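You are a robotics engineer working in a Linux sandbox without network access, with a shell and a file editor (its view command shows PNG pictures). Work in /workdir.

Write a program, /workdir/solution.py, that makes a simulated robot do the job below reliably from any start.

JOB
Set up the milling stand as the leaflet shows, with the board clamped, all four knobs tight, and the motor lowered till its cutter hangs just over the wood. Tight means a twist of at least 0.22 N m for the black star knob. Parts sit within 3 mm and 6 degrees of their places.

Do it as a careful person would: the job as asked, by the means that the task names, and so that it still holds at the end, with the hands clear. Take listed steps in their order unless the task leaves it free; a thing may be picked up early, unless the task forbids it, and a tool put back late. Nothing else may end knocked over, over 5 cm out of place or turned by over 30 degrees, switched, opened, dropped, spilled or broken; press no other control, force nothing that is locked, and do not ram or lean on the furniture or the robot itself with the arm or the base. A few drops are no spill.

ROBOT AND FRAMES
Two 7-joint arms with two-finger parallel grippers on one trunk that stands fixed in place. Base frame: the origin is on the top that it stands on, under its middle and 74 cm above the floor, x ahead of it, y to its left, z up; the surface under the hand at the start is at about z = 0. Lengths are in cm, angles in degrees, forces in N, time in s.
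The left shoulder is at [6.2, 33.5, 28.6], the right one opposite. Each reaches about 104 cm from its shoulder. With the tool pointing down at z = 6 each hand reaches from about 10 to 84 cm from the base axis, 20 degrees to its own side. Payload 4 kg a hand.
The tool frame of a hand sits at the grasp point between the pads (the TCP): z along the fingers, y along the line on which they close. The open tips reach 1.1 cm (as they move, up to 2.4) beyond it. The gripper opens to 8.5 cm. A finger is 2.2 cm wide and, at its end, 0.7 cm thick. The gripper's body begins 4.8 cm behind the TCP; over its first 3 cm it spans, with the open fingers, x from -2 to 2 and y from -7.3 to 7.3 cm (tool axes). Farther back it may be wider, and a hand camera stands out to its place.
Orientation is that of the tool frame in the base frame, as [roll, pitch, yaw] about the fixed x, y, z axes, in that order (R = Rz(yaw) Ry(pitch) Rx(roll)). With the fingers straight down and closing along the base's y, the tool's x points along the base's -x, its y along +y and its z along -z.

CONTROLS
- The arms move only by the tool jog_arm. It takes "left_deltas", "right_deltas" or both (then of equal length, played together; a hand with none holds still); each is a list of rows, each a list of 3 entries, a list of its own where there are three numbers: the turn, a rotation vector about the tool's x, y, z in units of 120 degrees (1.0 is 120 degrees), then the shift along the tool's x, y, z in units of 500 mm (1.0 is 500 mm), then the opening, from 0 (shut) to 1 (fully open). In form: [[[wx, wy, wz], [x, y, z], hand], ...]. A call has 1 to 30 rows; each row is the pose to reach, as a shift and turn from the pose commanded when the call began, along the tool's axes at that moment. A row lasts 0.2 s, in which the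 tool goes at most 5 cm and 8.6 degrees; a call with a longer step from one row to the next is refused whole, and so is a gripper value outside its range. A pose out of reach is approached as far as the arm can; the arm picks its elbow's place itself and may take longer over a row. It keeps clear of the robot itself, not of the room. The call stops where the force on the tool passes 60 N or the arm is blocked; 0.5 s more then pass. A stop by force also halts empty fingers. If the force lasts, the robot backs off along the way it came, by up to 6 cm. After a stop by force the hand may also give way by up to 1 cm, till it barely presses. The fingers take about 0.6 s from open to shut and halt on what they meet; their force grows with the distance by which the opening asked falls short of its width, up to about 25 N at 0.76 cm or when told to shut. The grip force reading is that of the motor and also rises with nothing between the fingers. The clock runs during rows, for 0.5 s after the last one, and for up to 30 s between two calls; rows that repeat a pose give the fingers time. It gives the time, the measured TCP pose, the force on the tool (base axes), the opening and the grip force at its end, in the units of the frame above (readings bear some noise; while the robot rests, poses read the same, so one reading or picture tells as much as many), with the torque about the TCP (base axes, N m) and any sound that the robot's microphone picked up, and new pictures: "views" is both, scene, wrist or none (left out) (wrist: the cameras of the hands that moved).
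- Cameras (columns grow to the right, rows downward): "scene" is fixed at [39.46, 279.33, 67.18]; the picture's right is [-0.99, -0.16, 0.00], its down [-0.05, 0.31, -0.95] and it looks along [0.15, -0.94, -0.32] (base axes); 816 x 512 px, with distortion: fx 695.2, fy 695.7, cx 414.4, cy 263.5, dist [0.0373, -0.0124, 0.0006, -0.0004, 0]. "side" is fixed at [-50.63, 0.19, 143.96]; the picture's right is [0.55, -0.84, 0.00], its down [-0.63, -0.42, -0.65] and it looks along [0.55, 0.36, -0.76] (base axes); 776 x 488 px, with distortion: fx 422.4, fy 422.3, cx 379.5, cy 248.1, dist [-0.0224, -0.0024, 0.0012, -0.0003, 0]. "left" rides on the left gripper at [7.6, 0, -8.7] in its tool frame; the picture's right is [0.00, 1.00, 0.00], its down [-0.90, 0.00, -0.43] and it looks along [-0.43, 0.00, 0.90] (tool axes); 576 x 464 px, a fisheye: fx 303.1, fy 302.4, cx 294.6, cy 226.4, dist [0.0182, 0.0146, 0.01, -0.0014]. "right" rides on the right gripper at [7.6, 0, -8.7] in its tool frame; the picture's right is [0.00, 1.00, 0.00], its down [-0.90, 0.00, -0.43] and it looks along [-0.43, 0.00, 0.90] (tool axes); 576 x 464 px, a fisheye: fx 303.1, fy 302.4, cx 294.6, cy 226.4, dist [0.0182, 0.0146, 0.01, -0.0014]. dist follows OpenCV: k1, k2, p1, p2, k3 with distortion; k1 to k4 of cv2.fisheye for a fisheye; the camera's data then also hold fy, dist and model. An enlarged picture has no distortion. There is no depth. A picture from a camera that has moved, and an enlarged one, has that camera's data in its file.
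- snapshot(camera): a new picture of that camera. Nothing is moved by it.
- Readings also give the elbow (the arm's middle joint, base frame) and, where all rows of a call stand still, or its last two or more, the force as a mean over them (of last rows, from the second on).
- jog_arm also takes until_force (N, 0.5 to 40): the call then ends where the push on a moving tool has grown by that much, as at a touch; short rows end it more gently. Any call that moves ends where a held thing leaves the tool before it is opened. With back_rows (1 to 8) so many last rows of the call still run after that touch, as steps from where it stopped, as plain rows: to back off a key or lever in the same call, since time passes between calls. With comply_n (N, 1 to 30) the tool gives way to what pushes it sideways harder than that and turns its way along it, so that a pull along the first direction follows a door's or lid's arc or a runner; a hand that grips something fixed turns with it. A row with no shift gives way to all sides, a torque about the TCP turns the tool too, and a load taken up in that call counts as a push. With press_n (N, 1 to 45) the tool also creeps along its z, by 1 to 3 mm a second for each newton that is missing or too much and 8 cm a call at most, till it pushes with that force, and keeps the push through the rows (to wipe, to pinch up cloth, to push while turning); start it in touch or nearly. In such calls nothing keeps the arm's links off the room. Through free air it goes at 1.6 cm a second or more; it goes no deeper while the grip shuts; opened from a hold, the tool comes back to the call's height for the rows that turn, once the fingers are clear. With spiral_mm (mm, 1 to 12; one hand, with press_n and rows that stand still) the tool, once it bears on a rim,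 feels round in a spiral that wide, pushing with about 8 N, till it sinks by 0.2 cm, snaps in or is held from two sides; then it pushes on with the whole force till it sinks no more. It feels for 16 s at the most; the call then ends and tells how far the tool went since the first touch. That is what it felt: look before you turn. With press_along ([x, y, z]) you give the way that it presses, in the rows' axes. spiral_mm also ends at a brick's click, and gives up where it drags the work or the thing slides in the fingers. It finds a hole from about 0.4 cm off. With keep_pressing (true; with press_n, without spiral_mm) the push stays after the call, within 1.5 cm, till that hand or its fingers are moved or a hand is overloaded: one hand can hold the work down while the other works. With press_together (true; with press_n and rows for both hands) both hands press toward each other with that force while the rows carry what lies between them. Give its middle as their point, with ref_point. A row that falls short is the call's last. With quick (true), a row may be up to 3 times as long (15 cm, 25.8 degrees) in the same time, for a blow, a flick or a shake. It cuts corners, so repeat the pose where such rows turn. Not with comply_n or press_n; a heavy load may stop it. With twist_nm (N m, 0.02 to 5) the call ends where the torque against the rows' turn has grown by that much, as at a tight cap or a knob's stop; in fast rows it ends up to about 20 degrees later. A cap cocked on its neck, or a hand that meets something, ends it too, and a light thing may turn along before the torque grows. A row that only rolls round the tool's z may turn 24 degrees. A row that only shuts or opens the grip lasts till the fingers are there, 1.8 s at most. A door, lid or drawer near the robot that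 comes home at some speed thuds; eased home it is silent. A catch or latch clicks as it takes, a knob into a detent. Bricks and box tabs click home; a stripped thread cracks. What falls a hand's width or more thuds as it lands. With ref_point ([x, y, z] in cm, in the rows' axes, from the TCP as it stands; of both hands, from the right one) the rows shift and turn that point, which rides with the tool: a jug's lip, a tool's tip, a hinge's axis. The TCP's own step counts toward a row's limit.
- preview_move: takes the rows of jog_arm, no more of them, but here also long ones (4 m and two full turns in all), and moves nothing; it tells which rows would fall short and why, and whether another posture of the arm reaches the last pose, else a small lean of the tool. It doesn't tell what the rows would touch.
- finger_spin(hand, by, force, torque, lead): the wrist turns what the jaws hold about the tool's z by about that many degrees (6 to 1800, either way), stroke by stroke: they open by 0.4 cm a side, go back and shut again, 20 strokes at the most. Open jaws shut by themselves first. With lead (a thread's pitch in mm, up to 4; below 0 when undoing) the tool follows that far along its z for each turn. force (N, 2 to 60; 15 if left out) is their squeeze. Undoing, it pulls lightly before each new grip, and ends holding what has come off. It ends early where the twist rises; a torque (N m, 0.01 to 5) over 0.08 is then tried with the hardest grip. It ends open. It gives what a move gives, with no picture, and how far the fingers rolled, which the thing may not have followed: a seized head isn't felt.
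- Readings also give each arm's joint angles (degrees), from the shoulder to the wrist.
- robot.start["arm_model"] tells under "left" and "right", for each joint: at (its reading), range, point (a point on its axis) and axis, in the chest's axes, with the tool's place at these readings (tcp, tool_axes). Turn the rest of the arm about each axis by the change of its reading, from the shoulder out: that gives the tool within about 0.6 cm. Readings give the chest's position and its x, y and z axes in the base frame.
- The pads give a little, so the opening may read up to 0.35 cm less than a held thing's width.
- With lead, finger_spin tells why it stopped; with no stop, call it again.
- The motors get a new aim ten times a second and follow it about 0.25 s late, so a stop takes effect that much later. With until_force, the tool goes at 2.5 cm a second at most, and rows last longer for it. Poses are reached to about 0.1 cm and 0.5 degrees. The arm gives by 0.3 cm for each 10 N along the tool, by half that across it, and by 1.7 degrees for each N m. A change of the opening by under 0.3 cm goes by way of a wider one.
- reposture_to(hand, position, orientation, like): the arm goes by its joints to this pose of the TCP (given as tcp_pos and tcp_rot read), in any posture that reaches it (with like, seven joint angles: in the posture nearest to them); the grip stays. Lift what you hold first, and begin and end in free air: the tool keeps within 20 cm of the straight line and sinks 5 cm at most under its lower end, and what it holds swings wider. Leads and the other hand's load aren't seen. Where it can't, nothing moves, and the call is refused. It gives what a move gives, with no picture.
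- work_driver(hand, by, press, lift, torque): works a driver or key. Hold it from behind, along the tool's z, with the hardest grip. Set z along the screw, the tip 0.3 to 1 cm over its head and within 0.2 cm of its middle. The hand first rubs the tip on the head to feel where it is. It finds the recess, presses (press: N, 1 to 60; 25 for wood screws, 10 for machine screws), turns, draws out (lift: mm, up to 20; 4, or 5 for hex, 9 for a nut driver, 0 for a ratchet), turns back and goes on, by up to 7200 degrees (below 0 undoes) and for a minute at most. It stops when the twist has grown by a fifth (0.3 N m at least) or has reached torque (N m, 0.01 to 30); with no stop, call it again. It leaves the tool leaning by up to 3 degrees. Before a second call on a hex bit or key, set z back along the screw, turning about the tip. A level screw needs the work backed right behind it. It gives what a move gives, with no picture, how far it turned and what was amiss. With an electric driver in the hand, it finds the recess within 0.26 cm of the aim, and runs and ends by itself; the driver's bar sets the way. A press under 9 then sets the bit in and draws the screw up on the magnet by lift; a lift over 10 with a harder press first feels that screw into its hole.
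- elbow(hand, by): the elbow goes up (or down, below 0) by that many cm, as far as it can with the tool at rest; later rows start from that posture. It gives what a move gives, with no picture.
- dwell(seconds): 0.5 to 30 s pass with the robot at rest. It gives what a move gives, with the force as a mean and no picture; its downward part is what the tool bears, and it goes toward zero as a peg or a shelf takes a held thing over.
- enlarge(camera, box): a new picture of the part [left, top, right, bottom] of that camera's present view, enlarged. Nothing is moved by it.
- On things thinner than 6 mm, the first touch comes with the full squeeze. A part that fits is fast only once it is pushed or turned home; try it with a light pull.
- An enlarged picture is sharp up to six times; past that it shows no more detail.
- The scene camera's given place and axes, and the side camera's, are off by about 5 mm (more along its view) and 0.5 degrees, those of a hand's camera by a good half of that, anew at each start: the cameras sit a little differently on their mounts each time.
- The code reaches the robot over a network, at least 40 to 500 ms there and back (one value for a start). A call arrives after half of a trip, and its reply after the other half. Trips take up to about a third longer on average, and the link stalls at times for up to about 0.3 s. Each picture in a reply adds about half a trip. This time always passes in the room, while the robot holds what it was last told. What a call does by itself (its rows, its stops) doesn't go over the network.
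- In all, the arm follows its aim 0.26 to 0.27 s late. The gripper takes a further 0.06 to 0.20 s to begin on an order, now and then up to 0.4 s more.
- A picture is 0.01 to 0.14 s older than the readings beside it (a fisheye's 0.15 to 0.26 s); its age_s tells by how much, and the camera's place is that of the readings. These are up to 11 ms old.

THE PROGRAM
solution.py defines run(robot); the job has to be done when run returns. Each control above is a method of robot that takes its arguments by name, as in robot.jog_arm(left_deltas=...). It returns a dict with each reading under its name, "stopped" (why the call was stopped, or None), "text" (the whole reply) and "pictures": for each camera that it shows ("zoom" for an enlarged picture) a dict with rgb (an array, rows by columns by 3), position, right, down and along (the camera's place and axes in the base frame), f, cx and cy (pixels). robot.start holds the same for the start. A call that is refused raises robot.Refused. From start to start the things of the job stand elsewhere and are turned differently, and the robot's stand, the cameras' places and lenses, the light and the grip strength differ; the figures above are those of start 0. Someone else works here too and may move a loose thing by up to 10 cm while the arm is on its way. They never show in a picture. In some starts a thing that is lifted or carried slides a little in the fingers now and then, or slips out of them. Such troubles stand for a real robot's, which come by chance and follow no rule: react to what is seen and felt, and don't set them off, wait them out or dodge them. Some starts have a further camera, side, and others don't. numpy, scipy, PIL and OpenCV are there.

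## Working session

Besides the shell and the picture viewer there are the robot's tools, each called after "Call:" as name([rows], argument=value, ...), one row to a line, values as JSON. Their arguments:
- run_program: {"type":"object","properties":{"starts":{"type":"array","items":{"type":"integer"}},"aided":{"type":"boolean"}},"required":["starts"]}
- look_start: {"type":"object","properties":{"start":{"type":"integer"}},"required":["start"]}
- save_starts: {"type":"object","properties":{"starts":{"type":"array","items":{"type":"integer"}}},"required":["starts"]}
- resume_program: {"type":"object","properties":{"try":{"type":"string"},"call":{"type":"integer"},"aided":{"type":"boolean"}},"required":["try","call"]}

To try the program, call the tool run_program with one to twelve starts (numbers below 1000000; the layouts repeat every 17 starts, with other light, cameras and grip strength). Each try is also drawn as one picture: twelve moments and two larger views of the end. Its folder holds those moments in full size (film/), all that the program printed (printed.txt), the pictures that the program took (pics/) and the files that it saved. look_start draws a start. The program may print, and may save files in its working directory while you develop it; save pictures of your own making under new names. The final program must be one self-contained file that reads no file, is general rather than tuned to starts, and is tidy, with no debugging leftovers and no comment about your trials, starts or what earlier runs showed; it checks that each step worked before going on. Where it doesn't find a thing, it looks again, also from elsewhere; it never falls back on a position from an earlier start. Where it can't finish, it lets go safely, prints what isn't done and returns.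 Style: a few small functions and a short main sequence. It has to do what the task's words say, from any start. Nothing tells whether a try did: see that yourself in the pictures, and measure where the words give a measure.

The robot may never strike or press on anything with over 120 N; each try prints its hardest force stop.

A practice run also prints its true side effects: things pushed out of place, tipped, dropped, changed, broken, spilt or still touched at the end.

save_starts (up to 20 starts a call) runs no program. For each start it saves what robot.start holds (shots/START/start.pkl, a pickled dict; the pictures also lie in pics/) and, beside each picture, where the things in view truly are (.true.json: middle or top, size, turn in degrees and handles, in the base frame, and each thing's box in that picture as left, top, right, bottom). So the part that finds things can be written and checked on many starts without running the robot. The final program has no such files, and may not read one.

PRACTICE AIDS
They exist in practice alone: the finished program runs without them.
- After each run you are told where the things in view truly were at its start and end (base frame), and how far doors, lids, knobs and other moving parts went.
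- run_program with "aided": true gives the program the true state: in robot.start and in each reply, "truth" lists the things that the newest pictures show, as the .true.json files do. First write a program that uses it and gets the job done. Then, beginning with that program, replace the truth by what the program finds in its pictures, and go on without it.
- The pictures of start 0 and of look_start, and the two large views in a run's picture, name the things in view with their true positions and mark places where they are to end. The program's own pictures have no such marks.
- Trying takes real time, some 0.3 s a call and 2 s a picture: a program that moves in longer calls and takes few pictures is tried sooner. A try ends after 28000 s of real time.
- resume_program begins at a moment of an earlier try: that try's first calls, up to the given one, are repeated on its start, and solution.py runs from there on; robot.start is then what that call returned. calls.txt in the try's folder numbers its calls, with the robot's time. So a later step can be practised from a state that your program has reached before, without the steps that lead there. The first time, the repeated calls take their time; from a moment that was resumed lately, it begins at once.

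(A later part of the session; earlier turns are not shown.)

```bash
cd /workdir/dev && cat src/3_vision.py src/4_hand.py
```

```text
# ---------------------------------------------------------------- vision

# Colours as log(red / green), log(blue / green) in white light. Black is told from grey by its brightness.
COLOURS = dict(table=(-.15, -.135), grey=(0, 0), paper=(.04, -.11), pale=(.18, -.33), dark=(.25, -.15),
               orange=(.65, -.75), red=(1.1, -.17), blue=(-.22, .3))
Match = namedtuple('Match', 'score shown crisp pose')


def chroma(rgb):
    logs = np.log(rgb + 4.)
    return logs[..., ::2] - logs[..., 1:2]


def light_tint(rgb):
    """The colour cast of a camera, from the green of the table."""
    colours = chroma(cv2.GaussianBlur(rgb, (0, 0), 2))
    return np.median(colours[(colours.sum(-1) < -.17) & (colours[..., 0] < -.04)], 0) - COLOURS['table']


def camera_pose(picture):
    axes = np.stack([picture[axis] for axis in ('right', 'down', 'along')], 1)
    return pose(picture['position'], Rotation.from_matrix(axes).as_rotvec(degrees=True))


def sample(image, pixels):
    return cv2.remap(image, pixels.astype(np.float32), None, cv2.INTER_LINEAR, borderValue=[np.nan] * 4)


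class View:
    """An enlarged picture from a hand's camera, with its pixels sorted by colour."""

    def __init__(self, hand, picture):
        self.hand, self.jaws = hand, [apply(hand.at, solid) for solid in jaws(hand.opening)]
        self.focal, self.centre = picture['f'], np.array([picture['cx'], picture['cy']]) - .5
        self.nominal = camera_pose(picture)
        self.rgb = cv2.GaussianBlur(picture['rgb'].astype(np.float32), (0, 0), .8)
        nearest = norm((chroma(self.rgb) - hand.tint)[..., None, :] - list(COLOURS.values()), axis=-1).argmin(-1)
        self.colours = {name: nearest == number for number, name in enumerate(COLOURS)}
        light, table = self.rgb.max(2), self.colours['table']
        dim = .7 * (np.median(light[table]) if table.mean() > .1 else 95)
        self.colours['grey'] |= self.colours['paper']
        black = self.colours['grey'] & (light < dim) | (light < .38 * dim)
        self.colours = {name: where & ~black for name, where in self.colours.items()} | dict(black=black)

    def camera(self):
        return self.nominal @ self.hand.mount

    def project(self, points):
        """The pixels of points that are given in the camera's frame."""
        return np.clip(self.centre + self.focal * points[..., :2] / np.maximum(points[..., 2:], .3), -1e5, 1e5)

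    def pixels(self, points):
        return self.project(apply(inv(self.camera()), points))

    def cover(self, solids, margin):
        """The pixels that the solids cover when they are swollen by a margin."""
        mask = np.zeros(self.rgb.shape[:2], np.uint8)
        for solid in (apply(inv(self.camera()), solid) for solid in solids):
            front, behind = solid[solid[:, 2] > 1], solid[solid[:, 2] <= 1, None]
            cuts = behind + (front - behind) * (1 - behind[..., 2:]) / (front - behind)[..., 2:]
            if len(front):
                hull = cv2.convexHull(self.project(np.vstack([front, *cuts])).astype(np.int32))
                cv2.fillConvexPoly(mask, hull, 1)
                cv2.polylines(mask, [hull], True, 1, int(2 + 2 * margin * self.focal / norm(solid.mean(0))))
        return mask > 0

    def evidence(self, kind, known, spot=np.inf):
        """The picture with a fourth layer: 1 for the kind's colour, 0 where a known thing explains that, else -1.

        A hole at the given spot counts as filled.
        """
        def cover_of(things, margin=.3):
            return self.cover([solid for thing in things for solid in thing.solids()], margin)

        image = np.dstack([self.rgb, self.colours['black'] - np.float32(1)])
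        marks = [apply(thing.pose, mark) for thing in known for mark in thing.kind.marks]
        marks = self.cover([mark for mark in marks if norm(mark.mean(0) - spot) > 1], .3)
        table, plate, boards = (cover_of(thing for thing in known if thing.kind in kinds)
                                for kinds in ([TABLE], [PLATE], [PALE, DARK, STRAP]))
        for colour in kind.colours:
            taken = marks | cover_of(thing for thing in known if colour in thing.kind.colours[:2] and thing.kind is not PLATE)
            if colour == 'grey':
                taken |= plate & ~ndimage.binary_erosion(boards, iterations=10)
            image[self.colours[colour], 3] = (table & ~taken)[self.colours[colour]]
        image[self.cover(self.jaws, .12)] = np.nan
        return image


def outline(view, kind, T):
    """Points on a kind's silhouette and marks, their outward normals in the picture, and which are on marks."""
    flats = [view.project(apply(T, solid)) for solid in kind.solids]
    loops = [solid[cv2.convexHull(flat.astype(np.float32), returnPoints=False)[:, 0]]
             for solid, flat in zip(kind.solids, flats)]
    loops += [mark for mark in kind.marks if (T[:3, 2] @ T[:3, 3] < 0) == (mark[0, 2] > 0)]
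    sides = []
    for loop in loops:
        loop = np.vstack([loop, loop[:1]])
        flat = view.project(apply(T, loop))
        lengths = norm(np.diff(flat, axis=0), axis=1) + 1e-9
        normals = np.diff(flat, axis=0)[:, ::-1] * (1, -1) / lengths[:, None]
        sides.append((loop, lengths, normals, (flat[1:] * normals).sum(1)))
    step, rows = max(sum(side[1].sum() for side in sides) / 130, 1.5), []
    for number, (loop, lengths, normals, _) in enumerate(sides):
        at = np.interp(np.arange(step / 2, lengths.sum(), step), np.r_[0, lengths.cumsum()], np.arange(len(loop)))
        i, part = at.astype(int), (at % 1)[:, None]
        points = loop[i] * (1 - part) + loop[i + 1] * part
        flat, is_mark = view.project(apply(T, points)), np.full(len(i), number >= len(flats))
        free = [(flat @ side[2].T - side[3]).max(1) > 1 for n, side in enumerate(sides[:len(flats)]) if n != number]
        rows.append(np.c_[points, normals[i], is_mark][is_mark | np.all(free, 0)])
    rows = np.vstack(rows)
    return rows[:, :3], rows[:, 3:5], rows[:, 5] > 0


def edges(view, image, kind, T, reach, relief):
    """Looks across the outline for the kind's edge, as far as reach.

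    Returns a row (point, normal, pixel of the edge, pixels to a unit of error) for each edge that is found,
    and for each visible point how well the colours beside it agree, how well they could, and how crisp it is.
    """
    camera = view.camera()
    points, normals, is_mark = outline(view, kind, inv(camera) @ T)
    seen, places = apply(inv(camera) @ T, points), apply(T, points)
    if len(points) == 0 or seen[:, 2].min() < 1:
        return np.zeros((0, 8)), np.zeros((0, 3))
    pixels, step = view.project(seen), np.maximum(reach * view.focal / seen[:, 2:] / 9, .7)
    strip = sample(image, pixels[:, None] + (np.arange(-13, 14) * step)[..., None] * normals[:, None])
    rays = (camera[:3, 3] - places) / norm(seen, axis=1, keepdims=True)
    sight = places[:, None] + np.arange(.3, 12, .7)[:, None] * rays[:, None]
    visible = np.isfinite(strip[:, 13, 3]) & (relief.clearance(sight, 0) > -.3)
    contrast = np.nan_to_num(norm(strip[:, 2:, :3] - strip[:, :-2, :3], axis=2))
    means = ndimage.uniform_filter1d(np.nan_to_num(strip[..., 3]), 3, axis=1)
    inner, outer, offsets = means[:, 1:20], means[:, 7:26], np.arange(-9, 10)
    response = np.sqrt(contrast[:, 3:22]) * (inner - outer + .5 * (inner > -.5)) * np.exp(-offsets ** 2 / 120)
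    best, rows = response.argmax(1), np.arange(len(points))
    before, peak, after = (contrast[rows, best + shift] for shift in (2, 3, 4))
    offset = offsets[best] + np.clip((after - before) / np.maximum(4 * peak - 2 * before - 2 * after, 1e-3), -1, 1)
    found = np.c_[points, normals, pixels + offset[:, None] * step * normals, step]
    inside, outside = (abs(np.nan_to_num(strip[:, side, 3])).mean(1) for side in (slice(9, 12), slice(15, 18)))
    agreement, telling = (inner - outer)[:, 9] / 2, (inside + outside) / 2
    weight, crisp = np.maximum(inside, outer[:, 9]), contrast[:, 10:15].max(1) / (strip[:, 13, :3].mean(1) + 8)
    votes = np.c_[weight * np.where(is_mark, 3 * agreement - telling, agreement), weight * telling,
                  np.clip(10 * crisp - .6, 0, 1)]
    return found[visible & (response.max(1) > 1.8)], votes[visible]


def fit(kind, images, relief, place, spread, reaches):
    """The numbers, of about the given spread, for which place(numbers, view) lays the outline on the edges."""
    x, spread = np.zeros(len(spread)), np.array(spread, float)
    for reach in reaches:
        found = {view: edges(view, image, kind, place(x * spread, view), reach, relief)[0]
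                 for view, image in images.items()}

        def misfit(numbers):
            errors = [(view.pixels(apply(place(numbers * spread, view), rows[:, :3])) - rows[:, 5:7])
                      * rows[:, 3:5] / rows[:, 7:] for view, rows in found.items()]
            return np.vstack([np.zeros((0, 2)), *errors]).sum(1)

        errors, change = misfit(x), np.zeros(len(x))
        slopes = np.stack([(misfit(x + nudge) - errors) * 100 if free else 0 * errors
                           for nudge, free in zip(np.eye(len(x)) / 100, spread)], 1)
        for width in (8, 4, 2, 1):
            weighted = slopes.T / (1 + ((errors + slopes @ change) / width) ** 2) / 6
            change = -np.linalg.solve(weighted @ slopes + np.eye(len(x)), weighted @ errors + x)
        x = x + change
    return x * spread


def nudged(kind, T, steps):
    """A thing's pose after a shift and a turn about its middle."""
    pivot = pose(apply(T, kind.middle[None])[..., 0, :])
    return pivot @ pose(steps[..., :3], steps[..., 3:]) @ inv(pivot) @ T


def judge(kind, T, images, relief, proof=.5):
    """How well a pose agrees with the edges.

    The score is about 1 for a perfect match; proof scales how much of the outline has to agree for that.
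    Shown is 1 or more if enough of the outline is in sight to tell whether the thing is there.
    """
    votes = np.vstack([edges(view, image, kind, T, max(.5, kind.size / 22), relief)[1] for view, image in images.items()])
    agreeing, telling, crisp, needed = *votes.sum(0), min(40, 8 * kind.size)
    score = agreeing / max(telling, len(votes) / 4, proof * needed)
    return Match(score, len(votes) / needed, crisp / max(len(votes), 1), T)


def align(kind, T, images, relief, spread, reaches, proof=1):
    """Shifts and turns a pose onto the edges, and judges it there."""
    steps = fit(kind, images, relief, lambda x, _: nudged(kind, T, x), spread, reaches)
    return judge(kind, nudged(kind, T, steps), images, relief, proof)


def hunches(kind, rest, images, relief):
    """The spots where the pictures show most of a kind's colour, as (strength, x and y)."""
    floor = np.dstack(np.mgrid[-5:70:.6, -90:90:.6])
    floor = np.dstack([floor, relief.under(floor)])
    top = min(apply(rest, kind.solids[0])[:, 2].max(), 10)
    votes = np.array([sample(image, view.pixels(floor + height * Z))[..., 3]
                      for view, image in images.items() for height in (top, top / 2)])
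    weights = np.isfinite(votes) / np.repeat([norm(floor - view.camera()[:3, 3], axis=2) / 30 for view in images], 2, 0) ** 4
    votes = np.clip(np.nansum(votes * weights, 0) / (weights.sum(0) + .1), 0, 1)
    scale = min(np.median(np.ptp(apply(rest, kind.solids[0]), axis=0)[:2]) / 1.8, 13)
    blobs = -ndimage.gaussian_laplace(votes, scale) * scale ** 2
    peaks = (blobs == ndimage.maximum_filter(blobs, 5)) & (blobs > .04)
    return list(zip(blobs[peaks], floor[peaks, :2]))


def best_views(images, point, count):
    """Those of the images that show a point largest."""
    def scale(view):
        shown = np.isfinite(sample(images[view], view.pixels(point + ring(1.5, 0, corners=6))[None])).mean()
        return shown ** 2 * view.focal / norm(view.nominal[:3, 3] - point)

    return {view: images[view] for view in sorted(images, key=scale, reverse=True)[:count]}


def confirm(kind, T, images, relief):
    """How well the images show a thing at T, give or take a little. A part has to be crisp, too."""
    images = best_views(images, apply(T, kind.middle[None])[0], 3)
    match = align(kind, T, images, relief, (1, 1, 0, 0, 0, 8), (1.2, .8, .5, .3, .2), proof=.5)
    return match._replace(score=match.score + 2 * (match.crisp - .88)) if kind.faces else match


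def guesses(kind, starts, images, spread):
    """The few poses round the starts, each pointing another way, that best cover the kind's colour in all pictures."""
    random, poses, axis = np.random.default_rng(0), np.array(starts), 2 if 0 < kind.every < 90 else 0
    points = random.choice(kind.points(), 50) * .95 + kind.middle * .05
    for scale, count in ((1, 12), (.4, 10), (.15, 6), (.06, 3)):
        steps = random.normal(size=(1500, 6)) * spread * scale
        poses = np.vstack([poses, nudged(kind, np.resize(poses, (1500, 4, 4)), steps)])
        cover = [sample(image[..., 3], view.pixels(apply(poses, points))) for view, image in images.items()]
        poses, kept = poses[np.argsort(-np.nansum(cover, (0, 2)))], []
        while len(poses) and len(kept) < count:
            kept.append(poses[0])
            poses = poses[poses[:, :3, axis] @ poses[0, :3, axis] < .9]
        poses = np.array(kept)
    return poses


def matches(kind, T, images, relief, tumbled):
    """Fits of a thing that rests about as at T. On uneven ground one that has tumbled may lean from that."""
    images = best_views(images, apply(T, kind.middle[None])[0], 3 + int(kind.size / 6))
    reaches, wide = np.geomspace(max(kind.size / 8, 1), .3, 5), kind.size / 3
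    level = guesses(kind, [T], images, (wide, wide, 0, 0, 0, 120 * (kind.every > 0)))
    for guess in level:
        yield align(kind, guess, images, relief, (wide, wide, 0, 0, 0, 20), reaches)
    for guess in [level[0], *guesses(kind, [T, *level], images, (wide / 2,) * 3 + (25,) * 3)] if tumbled else ():
        match = align(kind, guess, images, relief, (wide, wide, 2, 20, 20, 20), reaches)
        uneven = np.ptp(relief.under(apply(match.pose, kind.points()), .4)) > .3
        yield match._replace(score=match.score - (.07 if uneven else .25))


def merit(kind, match, relief):
    """The score of a match for a part: it has to be crisp, well in sight and not sunk into something."""
    points = apply(match.pose, kind.points())
    sunk = np.mean(points[:, 2] < relief.under(points) - .4) > .45
    return 0 if sunk else match.score * match.crisp ** 3 * min(1, match.shown / 4) ** .5


def search(kind, views, known, hints=()):
    """The best match for a thing of a kind that is none of the known things.

    It is upright, unless there are hints of poses near which it may have fallen.
    """
    relief, images = Relief(known), {view: view.evidence(kind, known) for view in views}
    rests, found = kind.rests if hints else kind.rests[:1], [Match(0, 0, 0, None)]
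    rows = sorted((row for rest in rests for row in hunches(kind, rest, images, relief)), key=lambda row: -row[0])
    spots = [spot for i, (_, spot) in enumerate(rows) if all(norm(spot - other) > 1 for _, other in rows[:i])][:5]
    groups = [[pose(np.r_[spot - apply(rest, kind.middle[None])[0, :2], relief.under(spot)]) @ rest for rest in rests]
              for spot in spots]
    for group in groups + [hints]:
        found += [match._replace(score=merit(kind, match, relief)) if kind.faces else match
                  for T in group for match in matches(kind, T, images, relief, bool(hints))]
        if max(match.score for match in found) > .75:
            break
    return max(found, key=lambda match: match.score)


# ---------------------------------------------------------------- the arms

UPPER_ARM, FOREARM, HAND_LENGTH, REACH = 42.08, 31.43, 31, 71.85
JOINT_LOW, JOINT_HIGH = np.array([(-150, -115, -1, 24, -90, -110, -162), (150, 115, 1, 143, 90, 110, 162)])
OPEN, SLACK, HOVER, HEADROOM = 8.5, .9, 8, 1.5
PARKED = np.array([75, 0, 0, 95, 0, 85, 0])


class Hand:
    """One arm with its gripper and camera.

    at: where the tool is.  aim: where it was last told to be.
    mount: how far its camera is from the given place.  plate: where this arm finds the base plate.
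    part: what it holds.  origin: where that was taken.  hold: its pose in the tool frame.
    """

    def __init__(self, robot, name, side):
        self.robot, self.name, self.side = robot, name, side
        self.shoulder, self.signs = np.array([6, 33 * side, 28.6]), np.array([-side, 1, side, 1, side, 1, side])
        self.part = self.hold = self.origin = None
        self.width, self.asked, self.parked = 0, OPEN, False
        self.read(robot.start)
        self.aim, self.lens = self.at, robot.start['pictures'][name]
        self.tint, self.mount, self.plate = light_tint(self.lens['rgb']), np.eye(4), None

    def joints(self, T):
        """The joint angles, elbow up, that put the tool at T."""
        x, y, z = np.moveaxis(T[..., :3, 3] - HAND_LENGTH * T[..., :3, 2] - self.shoulder, -1, 0)
        elbow = np.arccos(np.clip((x * x + y * y + z * z - UPPER_ARM ** 2 - FOREARM ** 2) / (2 * UPPER_ARM * FOREARM), -1, 1))
        lift = np.arctan2(np.hypot(x, y), z) - np.arctan2(FOREARM * np.sin(elbow), UPPER_ARM + FOREARM * np.cos(elbow))
        swing, lift, elbow = np.degrees([np.arctan2(y, x), lift, elbow])
        R = turned(Y, -lift - elbow) @ turned(Z, -swing) @ T @ turned(Z, 180)
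        twist = np.degrees(np.arctan(R[..., 1, 2] / (R[..., 0, 2] + 1e-9)))
        R = turned(Z, -twist) @ R
        bend, roll = np.degrees([np.arctan2(R[..., 0, 2], R[..., 2, 2]), np.arctan2(R[..., 1, 0], R[..., 1, 1])])
        return np.stack([swing, lift, 0 * lift, elbow, twist, bend, roll], -1)

    def tool_at(self, joints):
        T = pose(self.shoulder)
        for axis, length, angle in zip((Z, Y, Z, Y, Z, Y, Z), (0, UPPER_ARM, 0, FOREARM, 0, HAND_LENGTH, 0), joints.T):
            T = T @ turned(axis, angle) @ pose(length * Z)
        return T @ turned(Z, 180)

    def strain(self, T):
        """How awkward a tool pose is for this arm; infinite if it cannot take it."""
        q, wrist = self.joints(T), T[..., :2, 3] - HAND_LENGTH * T[..., :2, 2]
        to_other_arm = norm([T[..., :2, 3], wrist] - self.shoulder[:2] * (1, -1), axis=-1).min(0)
        cost = (q[..., 4] / 70) ** 2 + (q[..., 6] / 160) ** 2 + ((q[..., 3] - 90) / 55) ** 4 + 12 * (to_other_arm < 17)
        return np.where(((q > JOINT_LOW) & (q < JOINT_HIGH)).all(-1) & (to_other_arm > 13), cost, np.inf)

    def within_reach(self, T):
        """T, drawn in toward the shoulder if it is too far."""
        wrist = T[..., :3, 3] - HAND_LENGTH * T[..., :3, 2] - self.shoulder
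        share = np.sqrt(np.maximum(REACH ** 2 - wrist[..., 2:] ** 2, 1)) / norm(wrist[..., :2], axis=-1, keepdims=True)
        return pose(wrist * (1, 1, 0) * np.minimum(share - 1, 0)) @ T

    def clearance(self, way, relief):
        """How far the hand and its load are above the things near them, at each pose."""
        points = apply(way, gripper(round(self.opening)))
        if self.part:
            points = np.hstack([points, apply(raised(way, -self.part.kind.slide) @ self.hold, self.part.kind.points())])
        return relief.clearance(points, 1.2)

    def read(self, reply):
        turn = Rotation.from_euler('xyz', reply[self.name + '_tcp_rot'], degrees=True).as_rotvec(degrees=True)
        self.at, self.opening = pose(reply[self.name + '_tcp_pos'], turn), reply[self.name + '_opening']
        self.posture = self.signs * reply[self.name + '_joint angles']
        if self.part and self.opening < self.width - .7:
            name, self.part, self.aim = self.part.kind.name, None, self.at
            raise Mishap(f'the {name} slipped out of the fingers')

    def jog(self, shifts, turns, **options):
        rows = [[list(turn / 120), list(shift / 50), self.asked / OPEN] for shift, turn in zip(shifts, turns)]
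        reply = self.robot.jog_arm(**{self.name + '_deltas': rows}, views='none', **options)
        self.read(reply)
        return bool(reply['stopped'])

    def move(self, T=None, opening=None, rest=0, **options):
        """Goes in a straight line; tells whether something stopped the tool on its way."""
        T, self.asked = self.aim if T is None else T, self.asked if opening is None else min(opening, OPEN)
        shift, turn = shift_and_turn(inv(self.aim) @ T)
        count = int(max(norm(shift) / 3, norm(turn) / 6)) + 1
        parts = np.minimum(np.arange(1, count + rest + 1) / count, 1)[:, None]
        stopped = self.jog(parts * shift, parts * turn, **options)
        if stopped and 'until_force' in options:
            part = np.clip((inv(self.aim) @ self.at)[:3, 3] @ shift / (shift @ shift), 0, 1)
            self.aim = self.aim @ pose(shift * part, turn * part)
        else:
            stopped |= norm((T - self.at)[:3, 3]) > 1
            self.aim = self.at if stopped or 'press_n' in options else T
        return stopped

    def go(self, T):
        if not np.allclose(T, self.aim) and self.move(T):
            raise Mishap('the arm was stopped')

    def swing(self, T, relief):
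        """Rises just enough to clear everything, and goes by the joints to a pose over T. Tells whether it could."""
        for height in np.arange(min(self.aim[2, 3], T[2, 3]), 45):
            start, end = (self.within_reach(raised(P, max(height - P[2, 3], 0))) for P in (self.aim, T))
            postures = np.linspace(self.posture + self.joints(start) - self.joints(self.at), self.joints(end), 49)
            if self.clearance(self.tool_at(postures), relief).min() > HEADROOM and abs(postures[:, 5]).max() < 115:
                break
        else:
            return False
        self.go(start)
        try:
            reply = self.robot.reposture_to(
                hand=self.name, position=list(end[:3, 3]), like=list(postures[-1] * self.signs),
                orientation=list(Rotation.from_matrix(end[:3, :3]).as_euler('xyz', degrees=True)))
        except self.robot.Refused:
            return False
        self.read(reply)
        self.aim = self.at if reply['stopped'] else end
        if reply['stopped']:
            raise Mishap('the arm was stopped')
        return True

    def low_way(self, T, relief):
        """Poses that lead to one over T, as low as the things allow, between the joints' arc and the straight line."""
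        arc, ways = self.tool_at(np.linspace(self.joints(self.aim), self.joints(T), 200)), []
        for share in (0, .5, 1, -.5, 1.5):
            way = pose((np.linspace(self.aim, T, 200) - arc)[:, :3, 3] * (share, share, 1)) @ arc
            lift, along = np.maximum(HEADROOM - self.clearance(way, relief), 0), lengths(way)
            way = self.within_reach(raised(way, (lift - abs(along - along[:, None])).max(1)))
            if self.clearance(way, relief).min() > HEADROOM / 2:
                effort = abs(np.diff(self.joints(way), axis=0)).sum() / 60 + np.isinf(self.strain(way)).sum()
                ways.append((way[:, 2, 3].mean() + effort, way))
        if not ways:
            raise Mishap('there is no free way')
        return min(ways, key=lambda row: row[0])[1]

    def glide(self, way):
        """Goes straight to the first of a row of poses, and on through the others."""
        self.go(way[0])
        rows = way[np.r_[np.unique(lengths(way) // 2.5, return_index=True)[1][1:], -1]]
        for some in np.array_split(rows, len(rows) // 20 + 1):
            stopped = self.jog(*shift_and_turn(inv(self.aim) @ some)) or norm((some[-1] - self.at)[:3, 3]) > 1
            self.aim = self.at if stopped else some[-1]
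            if stopped:
                raise Mishap('the arm was stopped')

    def travel(self, T, relief):
        """Goes to T over all that is in the way. A load is carried low."""
        self.parked = False
        if self.part or not self.swing(T, relief):
            self.glide(self.low_way(T, relief))
        self.go(T)

    def park(self, relief):
        if not self.parked:
            self.travel(self.tool_at(PARKED * (self.side, 1, 1, 1, 1, 1, 1)), relief)
            self.parked = True

    def let_go(self):
        """Eases the fingers, rises clear and opens fully."""
        self.part = None
        self.move(opening=self.opening + SLACK, rest=3)
        self.move(self.within_reach(raised(self.aim, HOVER)))
        self.move(opening=OPEN, rest=2)

    def look(self, zoom=1):
        middle = np.array(self.lens['rgb'].shape[1::-1]) // 2
        half = int(middle.min() / zoom)
        reply = self.robot.enlarge(camera=self.name, box=np.r_[middle - half, middle + half].tolist())
        return View(self, reply['pictures']['zoom'])
```

```bash
cd /workdir/dev && cat src/5_bench.py src/6_plan.py
```

```text
# ---------------------------------------------------------------- knowing the bench

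# Where to look from: a spot in the plate's frame and the turn of the wrist.
LOOKOUTS = [((x, side * y, 0), side * heading) for side in (1, -1)
            for x, y, heading in ((12, 36, 0), (-8, 36, 0), (6, 38, 140))]
MORE_LOOKOUTS = [((x, side * y, 0), side * heading) for side in (1, -1)
                 for x, y, heading in ((0, 10, 0), (-14, 18, 90), (-12, 44, -90), (20, 46, -90), (-22, 8, -90))]


class Bench:
    """The two hands and all that is known of the things in front of them."""

    def __init__(self, robot):
        self.hands, self.troubles = [Hand(robot, 'left', 1), Hand(robot, 'right', -1)], (Mishap, robot.Refused)
        self.table, self.plate, self.fittings = (Thing(kind, None, True) for kind in (TABLE, PLATE, FITTINGS))
        self.table.pose = pose(30 * X)
        self.unseen, self.last_spot, self.seat, self.tried = Thing(UNSEEN, np.eye(4), True), None, None, []
        self.things = [self.table, self.plate, self.fittings, self.unseen]
        self.things += [Thing(TRUNK, np.eye(4), True), Thing(SHELF, pose(80 * X), True)]
        self.things += [Thing(ARM_BASE, pose(hand.shoulder * (1, 1, 0)), True) for hand in self.hands]
        self.things += [Thing(kind) for kind in (LEAFLET, PALE, DARK, RACK, BLOCK, BRIDGE, MOTOR)]
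        self.things += [Thing(kind) for kind in [STRAP, SLEEVE] * 2 + [PEG, KNOB] * 4 + [POST] * 2]

    def put_plate(self, T):
        self.table.pose = self.plate.pose = self.fittings.pose = T

    def known(self, but=None):
        return [thing for thing in self.things if thing.pose is not None and thing is not but]

    def visible(self, but=None):
        return [thing for thing in self.known(but) if thing.kind.colours]

    def loose(self):
        return [thing for thing in self.known() if not thing.fixed]

    def missing(self):
        return [thing for thing in self.things if thing.pose is None]

    def bring(self, hand, T):
        """Takes a hand to T, with the other one out of its way."""
        relief = Relief(self.known())
        self.hands[hand is self.hands[0]].park(relief)
        hand.travel(T, relief)

    def view_of(self, spot, heading, height=27, hands=None, back=-3, zoom=1):
        """Looks down at a spot, with the wrist turned by about heading and the tool set back from it."""
        relief, hands = Relief(self.known()), hands or self.hands
        aside = np.vstack([np.zeros(3), ring(5, 0, corners=8), ring(10, 0, corners=8), ring(16, 5, corners=8), 8 * Z])
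        tools = product(pose(np.r_[spot[:2], height] + aside), turned(Z, np.arange(0, 360, 20)), pose(back * X), DOWN)
        costs = np.where(relief.clearance(apply(tools, gripper(OPEN)), 1.2) > 2.5, np.repeat(norm(aside, axis=1), 18), np.inf)
        costs = np.array([costs / 2 + hand.strain(tools) + ((hand.joints(tools)[:, 6] - heading) / 25) ** 2
                          + 2 * hand.parked for hand in hands])
        if np.isinf(costs.min()):
            raise Mishap('a place cannot be seen')
        which, best = np.unravel_index(costs.argmin(), costs.shape)
        self.bring(hands[which], tools[best])
        return hands[which].look(zoom)

    def views_of(self, lookouts, **how):
        """The views from those of the lookouts that a hand can get to."""
        views = []
        for lookout in lookouts:
            with suppress(*self.troubles):
                views.append(self.view_of(*lookout, **how))
        return views

    def lookouts(self, rows):
        return [(apply(self.plate.pose, np.array([spot]))[0], heading) for spot, heading in rows]


def find_plate(bench, views):
    """Looks for a grey rectangle of the plate's size with bare table round it."""
    poses = product(pose(np.mgrid[12:56:2, -44:45:2, :1].reshape(3, -1).T), turned(Z, np.arange(-90, 90, 10)))
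    spokes = ring(1, 0) / abs(ring(1, 0)).max(1, keepdims=True)
    for y in (5, 25, -20, None):
        images = {view: view.evidence(PLATE, bench.visible()) for view in views}
        inner, outer = (np.hstack([sample(image[..., 3], view.pixels(apply(poses, spokes * half + Z)))
                                   for view, image in images.items()]) for half in ((9, 17, 0), (13.5, 21.5, 0)))
        T = poses[np.nansum(inner - outer, 1).argmax()]
        match = max((align(PLATE, T, {view: image}, Relief([]), (5, 5, 0, 0, 0, 10), np.geomspace(4, .3, 7))
                     for view, image in images.items()), key=lambda match: match.score * match.shown)
        if match.score > .45:
            return bench.put_plate(match.pose)
        if y is not None:
            views += bench.views_of([((30, y), 0, 30)])
    raise Mishap('the base plate is not to be seen')


def calibrate(bench, hand):
    """Finds how a hand's camera sits on its mount, and where this hand sees the plate."""
    views = bench.views_of([(bench.plate.middle(), *how) for how in ((-85, 29), (0, 20), (85, 24))], hands=[hand])
    images = {view: view.evidence(PLATE, [bench.table]) for view in views}

    def plate(x):
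        return bench.plate.pose @ pose((x[0], x[1], 0), x[2] * Z)

    def as_seen(x, view):
        return view.nominal @ inv(pose(x[3:6], x[6:])) @ inv(view.nominal) @ plate(x)

    x = fit(PLATE, images, Relief([]), as_seen, (3, 3, 5, 1, 1, 1, 1.5, 1.5, 1.5), np.geomspace(2.5, .3, 8))
    hand.mount, hand.plate = pose(x[3:6], x[6:]), plate(x)
    bench.put_plate(hand.plate)
    return views


def check(bench, thing, views):
    known = bench.visible(thing)
    images = {view: view.evidence(thing.kind, known, thing.pose[:3, 3]) for view in views}
    return confirm(thing.kind, thing.pose, images, Relief(known))


def review(bench, things, views, target=None):
    """Updates the places of the things that the views show, and forgets what is gone. The target has to be seen."""
    for thing in things:
        match = check(bench, thing, views)
        if match.score > .45 and (match.shown >= 1 or thing is target):
            thing.pose = match.pose
        elif match.score < .3 and match.shown >= 1 or thing is target:
            thing.pose = None


def locate(bench, kind, views):
    """The pose of an upright thing, or None."""
    match = search(kind, views, bench.visible())
    return match.pose if match.score > .35 else None


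def relocate(bench, kind, views):
    """The pose of a thing that may have tumbled, once it has been looked at closely from three sides; or None."""
    hints, spots = [bench.seat, pose(np.r_[bench.last_spot[:2], Relief(bench.known()).under(bench.last_spot)])], []
    while (match := search(kind, views, bench.visible(), hints)).score > .3 and len(spots) < 3:
        spot = Thing(kind, match.pose).middle()
        if any(norm(spot - other) < 1 + kind.size / 4 for other in spots):
            return match.pose if match.score > .45 else None
        spots.append(spot)
        views += bench.views_of([(spot, heading, spot[2] + 7 + kind.size / 2) for heading in (110, 0, -110)],
                                back=4, zoom=np.clip(12 / kind.size, 1, 2))
    return None


def take_stock(bench, views, lookouts, tumbled):
    """Looks from one lookout after another until the places of all things are known."""
    for lookout in lookouts + [None]:
        review(bench, bench.loose(), views)
        for thing in bench.missing():
            thing.pose = (relocate if tumbled and thing.kind.faces else locate)(bench, thing.kind, views)
        if not bench.missing():
            return
        views += bench.views_of([lookout] if lookout else [])
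    raise Mishap(f'the {bench.missing()[0].kind.name} is not to be seen')


def survey(bench):
    views = [hand.look() for hand in bench.hands]
    find_plate(bench, views)
    for hand, lookouts in zip(bench.hands[::-1], (LOOKOUTS[3:], LOOKOUTS[:3])):
        views += calibrate(bench, hand) + bench.views_of(bench.lookouts(lookouts))
    take_stock(bench, views, bench.lookouts(MORE_LOOKOUTS), False)
    bench.things.remove(bench.unseen)


def find_again(bench):
    """Looks for what is missing, first round the spot where it was lost."""
    spot = bench.last_spot
    lookouts = sorted(bench.lookouts(LOOKOUTS + MORE_LOOKOUTS), key=lambda lookout: norm(lookout[0] - spot))
    views = bench.views_of([(spot, heading, 22) for heading in (-60, 60)])
    take_stock(bench, views or [hand.look() for hand in bench.hands], lookouts, True)


# ---------------------------------------------------------------- planning

Move = namedtuple('Move', 'cost thing hand grip like target to_seat')


def options(bench, thing, T):
    """What it costs each hand to hold a thing at T in each grip, and which of its likes that takes."""
    kind, others = thing.kind, bench.known(thing)
    ground, relief = Relief(others), Relief(others + [Thing(kind, T)])
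    grips, widths, grip_costs = map(np.array, zip(*kind.grips()))
    tools = product(T, kind.likes, grips)
    tilt, costs = 180 - lean(tools), np.full((2, len(tools)), np.inf)
    live = (tilt < 66) & (tools[:, 2, 3] > 1)
    for hand, row in zip(bench.hands, costs):
        row[live] = (hand.strain(tools[live]) + hand.strain(raised(tools[live], max(HOVER, kind.lead + 2))) / 2
                     + sum(6 * (norm(tools[live] - tool, axis=(1, 2)) < 1.3) for who, tool in bench.tried if who is hand))
    costs += (tilt / 20) ** 2 + np.resize(grip_costs, len(tools))
    for width in set(widths):
        tips = (fingertip(width) - fingertip(width + SLACK)) * Z
        shut, eased, wide = (dots(jaws(width + slack)[:2], .7) + tips * (slack > 0) for slack in (0, SLACK, SLACK + 1.2))
        for points, around, margin, height, penalty in (
                (shut, ground, .2, .1, np.inf), (eased, relief, .2, .1, np.inf),
                (gripper(width + SLACK) + tips, relief, .2, .1, np.inf), (gripper(OPEN), relief, .8, 1 - HOVER, np.inf),
                (wide, relief, .2, .2, 2), (wide, relief, .6, .2, 1)):
            live = np.flatnonzero(np.isfinite(costs).any(0) & (np.resize(widths, len(tools)) == width))
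            costs[:, live[around.clearance(apply(tools[live], points), margin) < height]] += penalty
    costs = costs.reshape(2, len(kind.likes), len(grips))
    return costs.min(1), costs.argmin(1)


def resting_places(bench, thing, stands):
    """Poses on free spots of the table where a thing can be put down for a new grip."""
    kind, relief, places = thing.kind, Relief(bench.known(thing)), []
    spots = apply(bench.table.pose, np.mgrid[-16:25:2, -52:53:2, :1].reshape(3, -1).T)
    room = ndimage.distance_transform_edt(relief.map < .1)[cells(spots)] * CELL
    merit = np.minimum(room - kind.size / 2, 7) - abs(spots[:, 1]) / 20
    for _ in range(6):
        spot = spots[merit.argmax()]
        merit[norm(spots - spot, axis=1) < 12] = -np.inf
        places += [pose(spot, heading * Z) @ stand for stand in stands
                   for heading in range(0, 360 if lean(stand) else kind.every, 60)]
    return [T for T in places if relief.under(apply(T, kind.points()), 1.2).max() < .1]


def route(bench, thing, seat, places):
    """The first move of the cheapest way to the seat by way of the places."""
    places, grips = [thing.pose, seat] + places, thing.kind.grips()
    costs, likes = map(np.array, zip(*(options(bench, thing, T) for T in places)))
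    if thing.kind is KNOB:
        costs[1, :, np.array([lean(grip.tool) < 179 for grip in grips])] = np.inf
    moves = costs[:, None] + costs
    totals = moves[0] + dijkstra(moves.min((2, 3)), indices=1)[:, None, None]
    totals[0] = np.inf
    to, hand, grip = np.unravel_index(totals.argmin(), totals.shape)
    like, like_there = thing.kind.likes[likes[[0, to], hand, grip]]
    return Move(totals.min(), thing, bench.hands[hand], grips[grip], like, places[to] @ like_there, to == 1)


def plan(bench, things, seat):
    """The next move toward filling a seat: straight there or to a place for a new grip. None if no grip will do."""
    kind = things[0].kind
    bridge = next(thing for thing in bench.things if thing.kind is BRIDGE)
    stands = kind.stands + [rest for rest in KNOB.rests[1:] if kind is KNOB and abs(lean(rest) - lean(things[0].pose)) < 16]
    for count in range(len(stands) + 1):
        moves = [route(bench, thing, seat, resting_places(bench, thing, stands[:count])) for thing in things]
        move = min(moves, key=lambda move: move.cost + min(norm(move.thing.middle() - bridge.middle()), 10))
        if move.cost < (16 if count < len(kind.stands) else np.inf):
            break
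    return move if move.cost < np.inf else None


def plan_drag(bench, thing):
    """A hand, a pose with its shut fingertips on top of a thing, and a shift that takes the thing toward the open."""
    ground, points = Relief(bench.known(thing)), apply(thing.pose, thing.kind.points())
    room = ndimage.distance_transform_edt(ground.map < points[:, 2].min() + .5) * CELL
    shifts = np.vstack([ring(3, 0, corners=12), ring(1.6, 0, corners=8)])
    gains = np.array([np.percentile(room[cells(points + shift / 2)], 10)
                      + np.isfinite(options(bench, thing, pose(shift / 2) @ thing.pose)[0]).any() for shift in shifts])
    gains += np.random.default_rng(len(bench.tried)).normal(size=len(shifts)) * min(len(bench.tried) / 8, 1)
    top = np.r_[thing.middle()[:2], Relief([thing]).under(thing.middle(), .6)]
    tools = product(pose(top), turned(Z, np.arange(0, 360, 30)), pose([0 * X, .6 * X, -.6 * X]),
                    turned(Y, np.arange(-40, 41, 20)), DOWN, pose(-fingertip(0) * Z))
    aside = norm(apply(tools, fingertip(0) * Z[None])[:, 0] - top, axis=1)
    clear = [ground.clearance(apply(tools, gripper(0)) + shift, .3) > .2 for shift in [0 * Z, *shifts]]
    costs = np.array([hand.strain(tools) + hand.strain(raised(tools, HOVER)) for hand in bench.hands])
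    costs += (180 - lean(tools)) / 5 + 10 * aside
    costs = costs[:, None] - 30 * gains[:, None] + np.where(clear[0] & clear[1:], 0, np.inf)
    if np.isinf(costs.min()):
        raise Mishap(f'no hand can get at the {thing.kind.name}')
    hand, shift, tool = np.unravel_index(costs.argmin(), costs.shape)
    return bench.hands[hand], tools[tool], shifts[shift]
```

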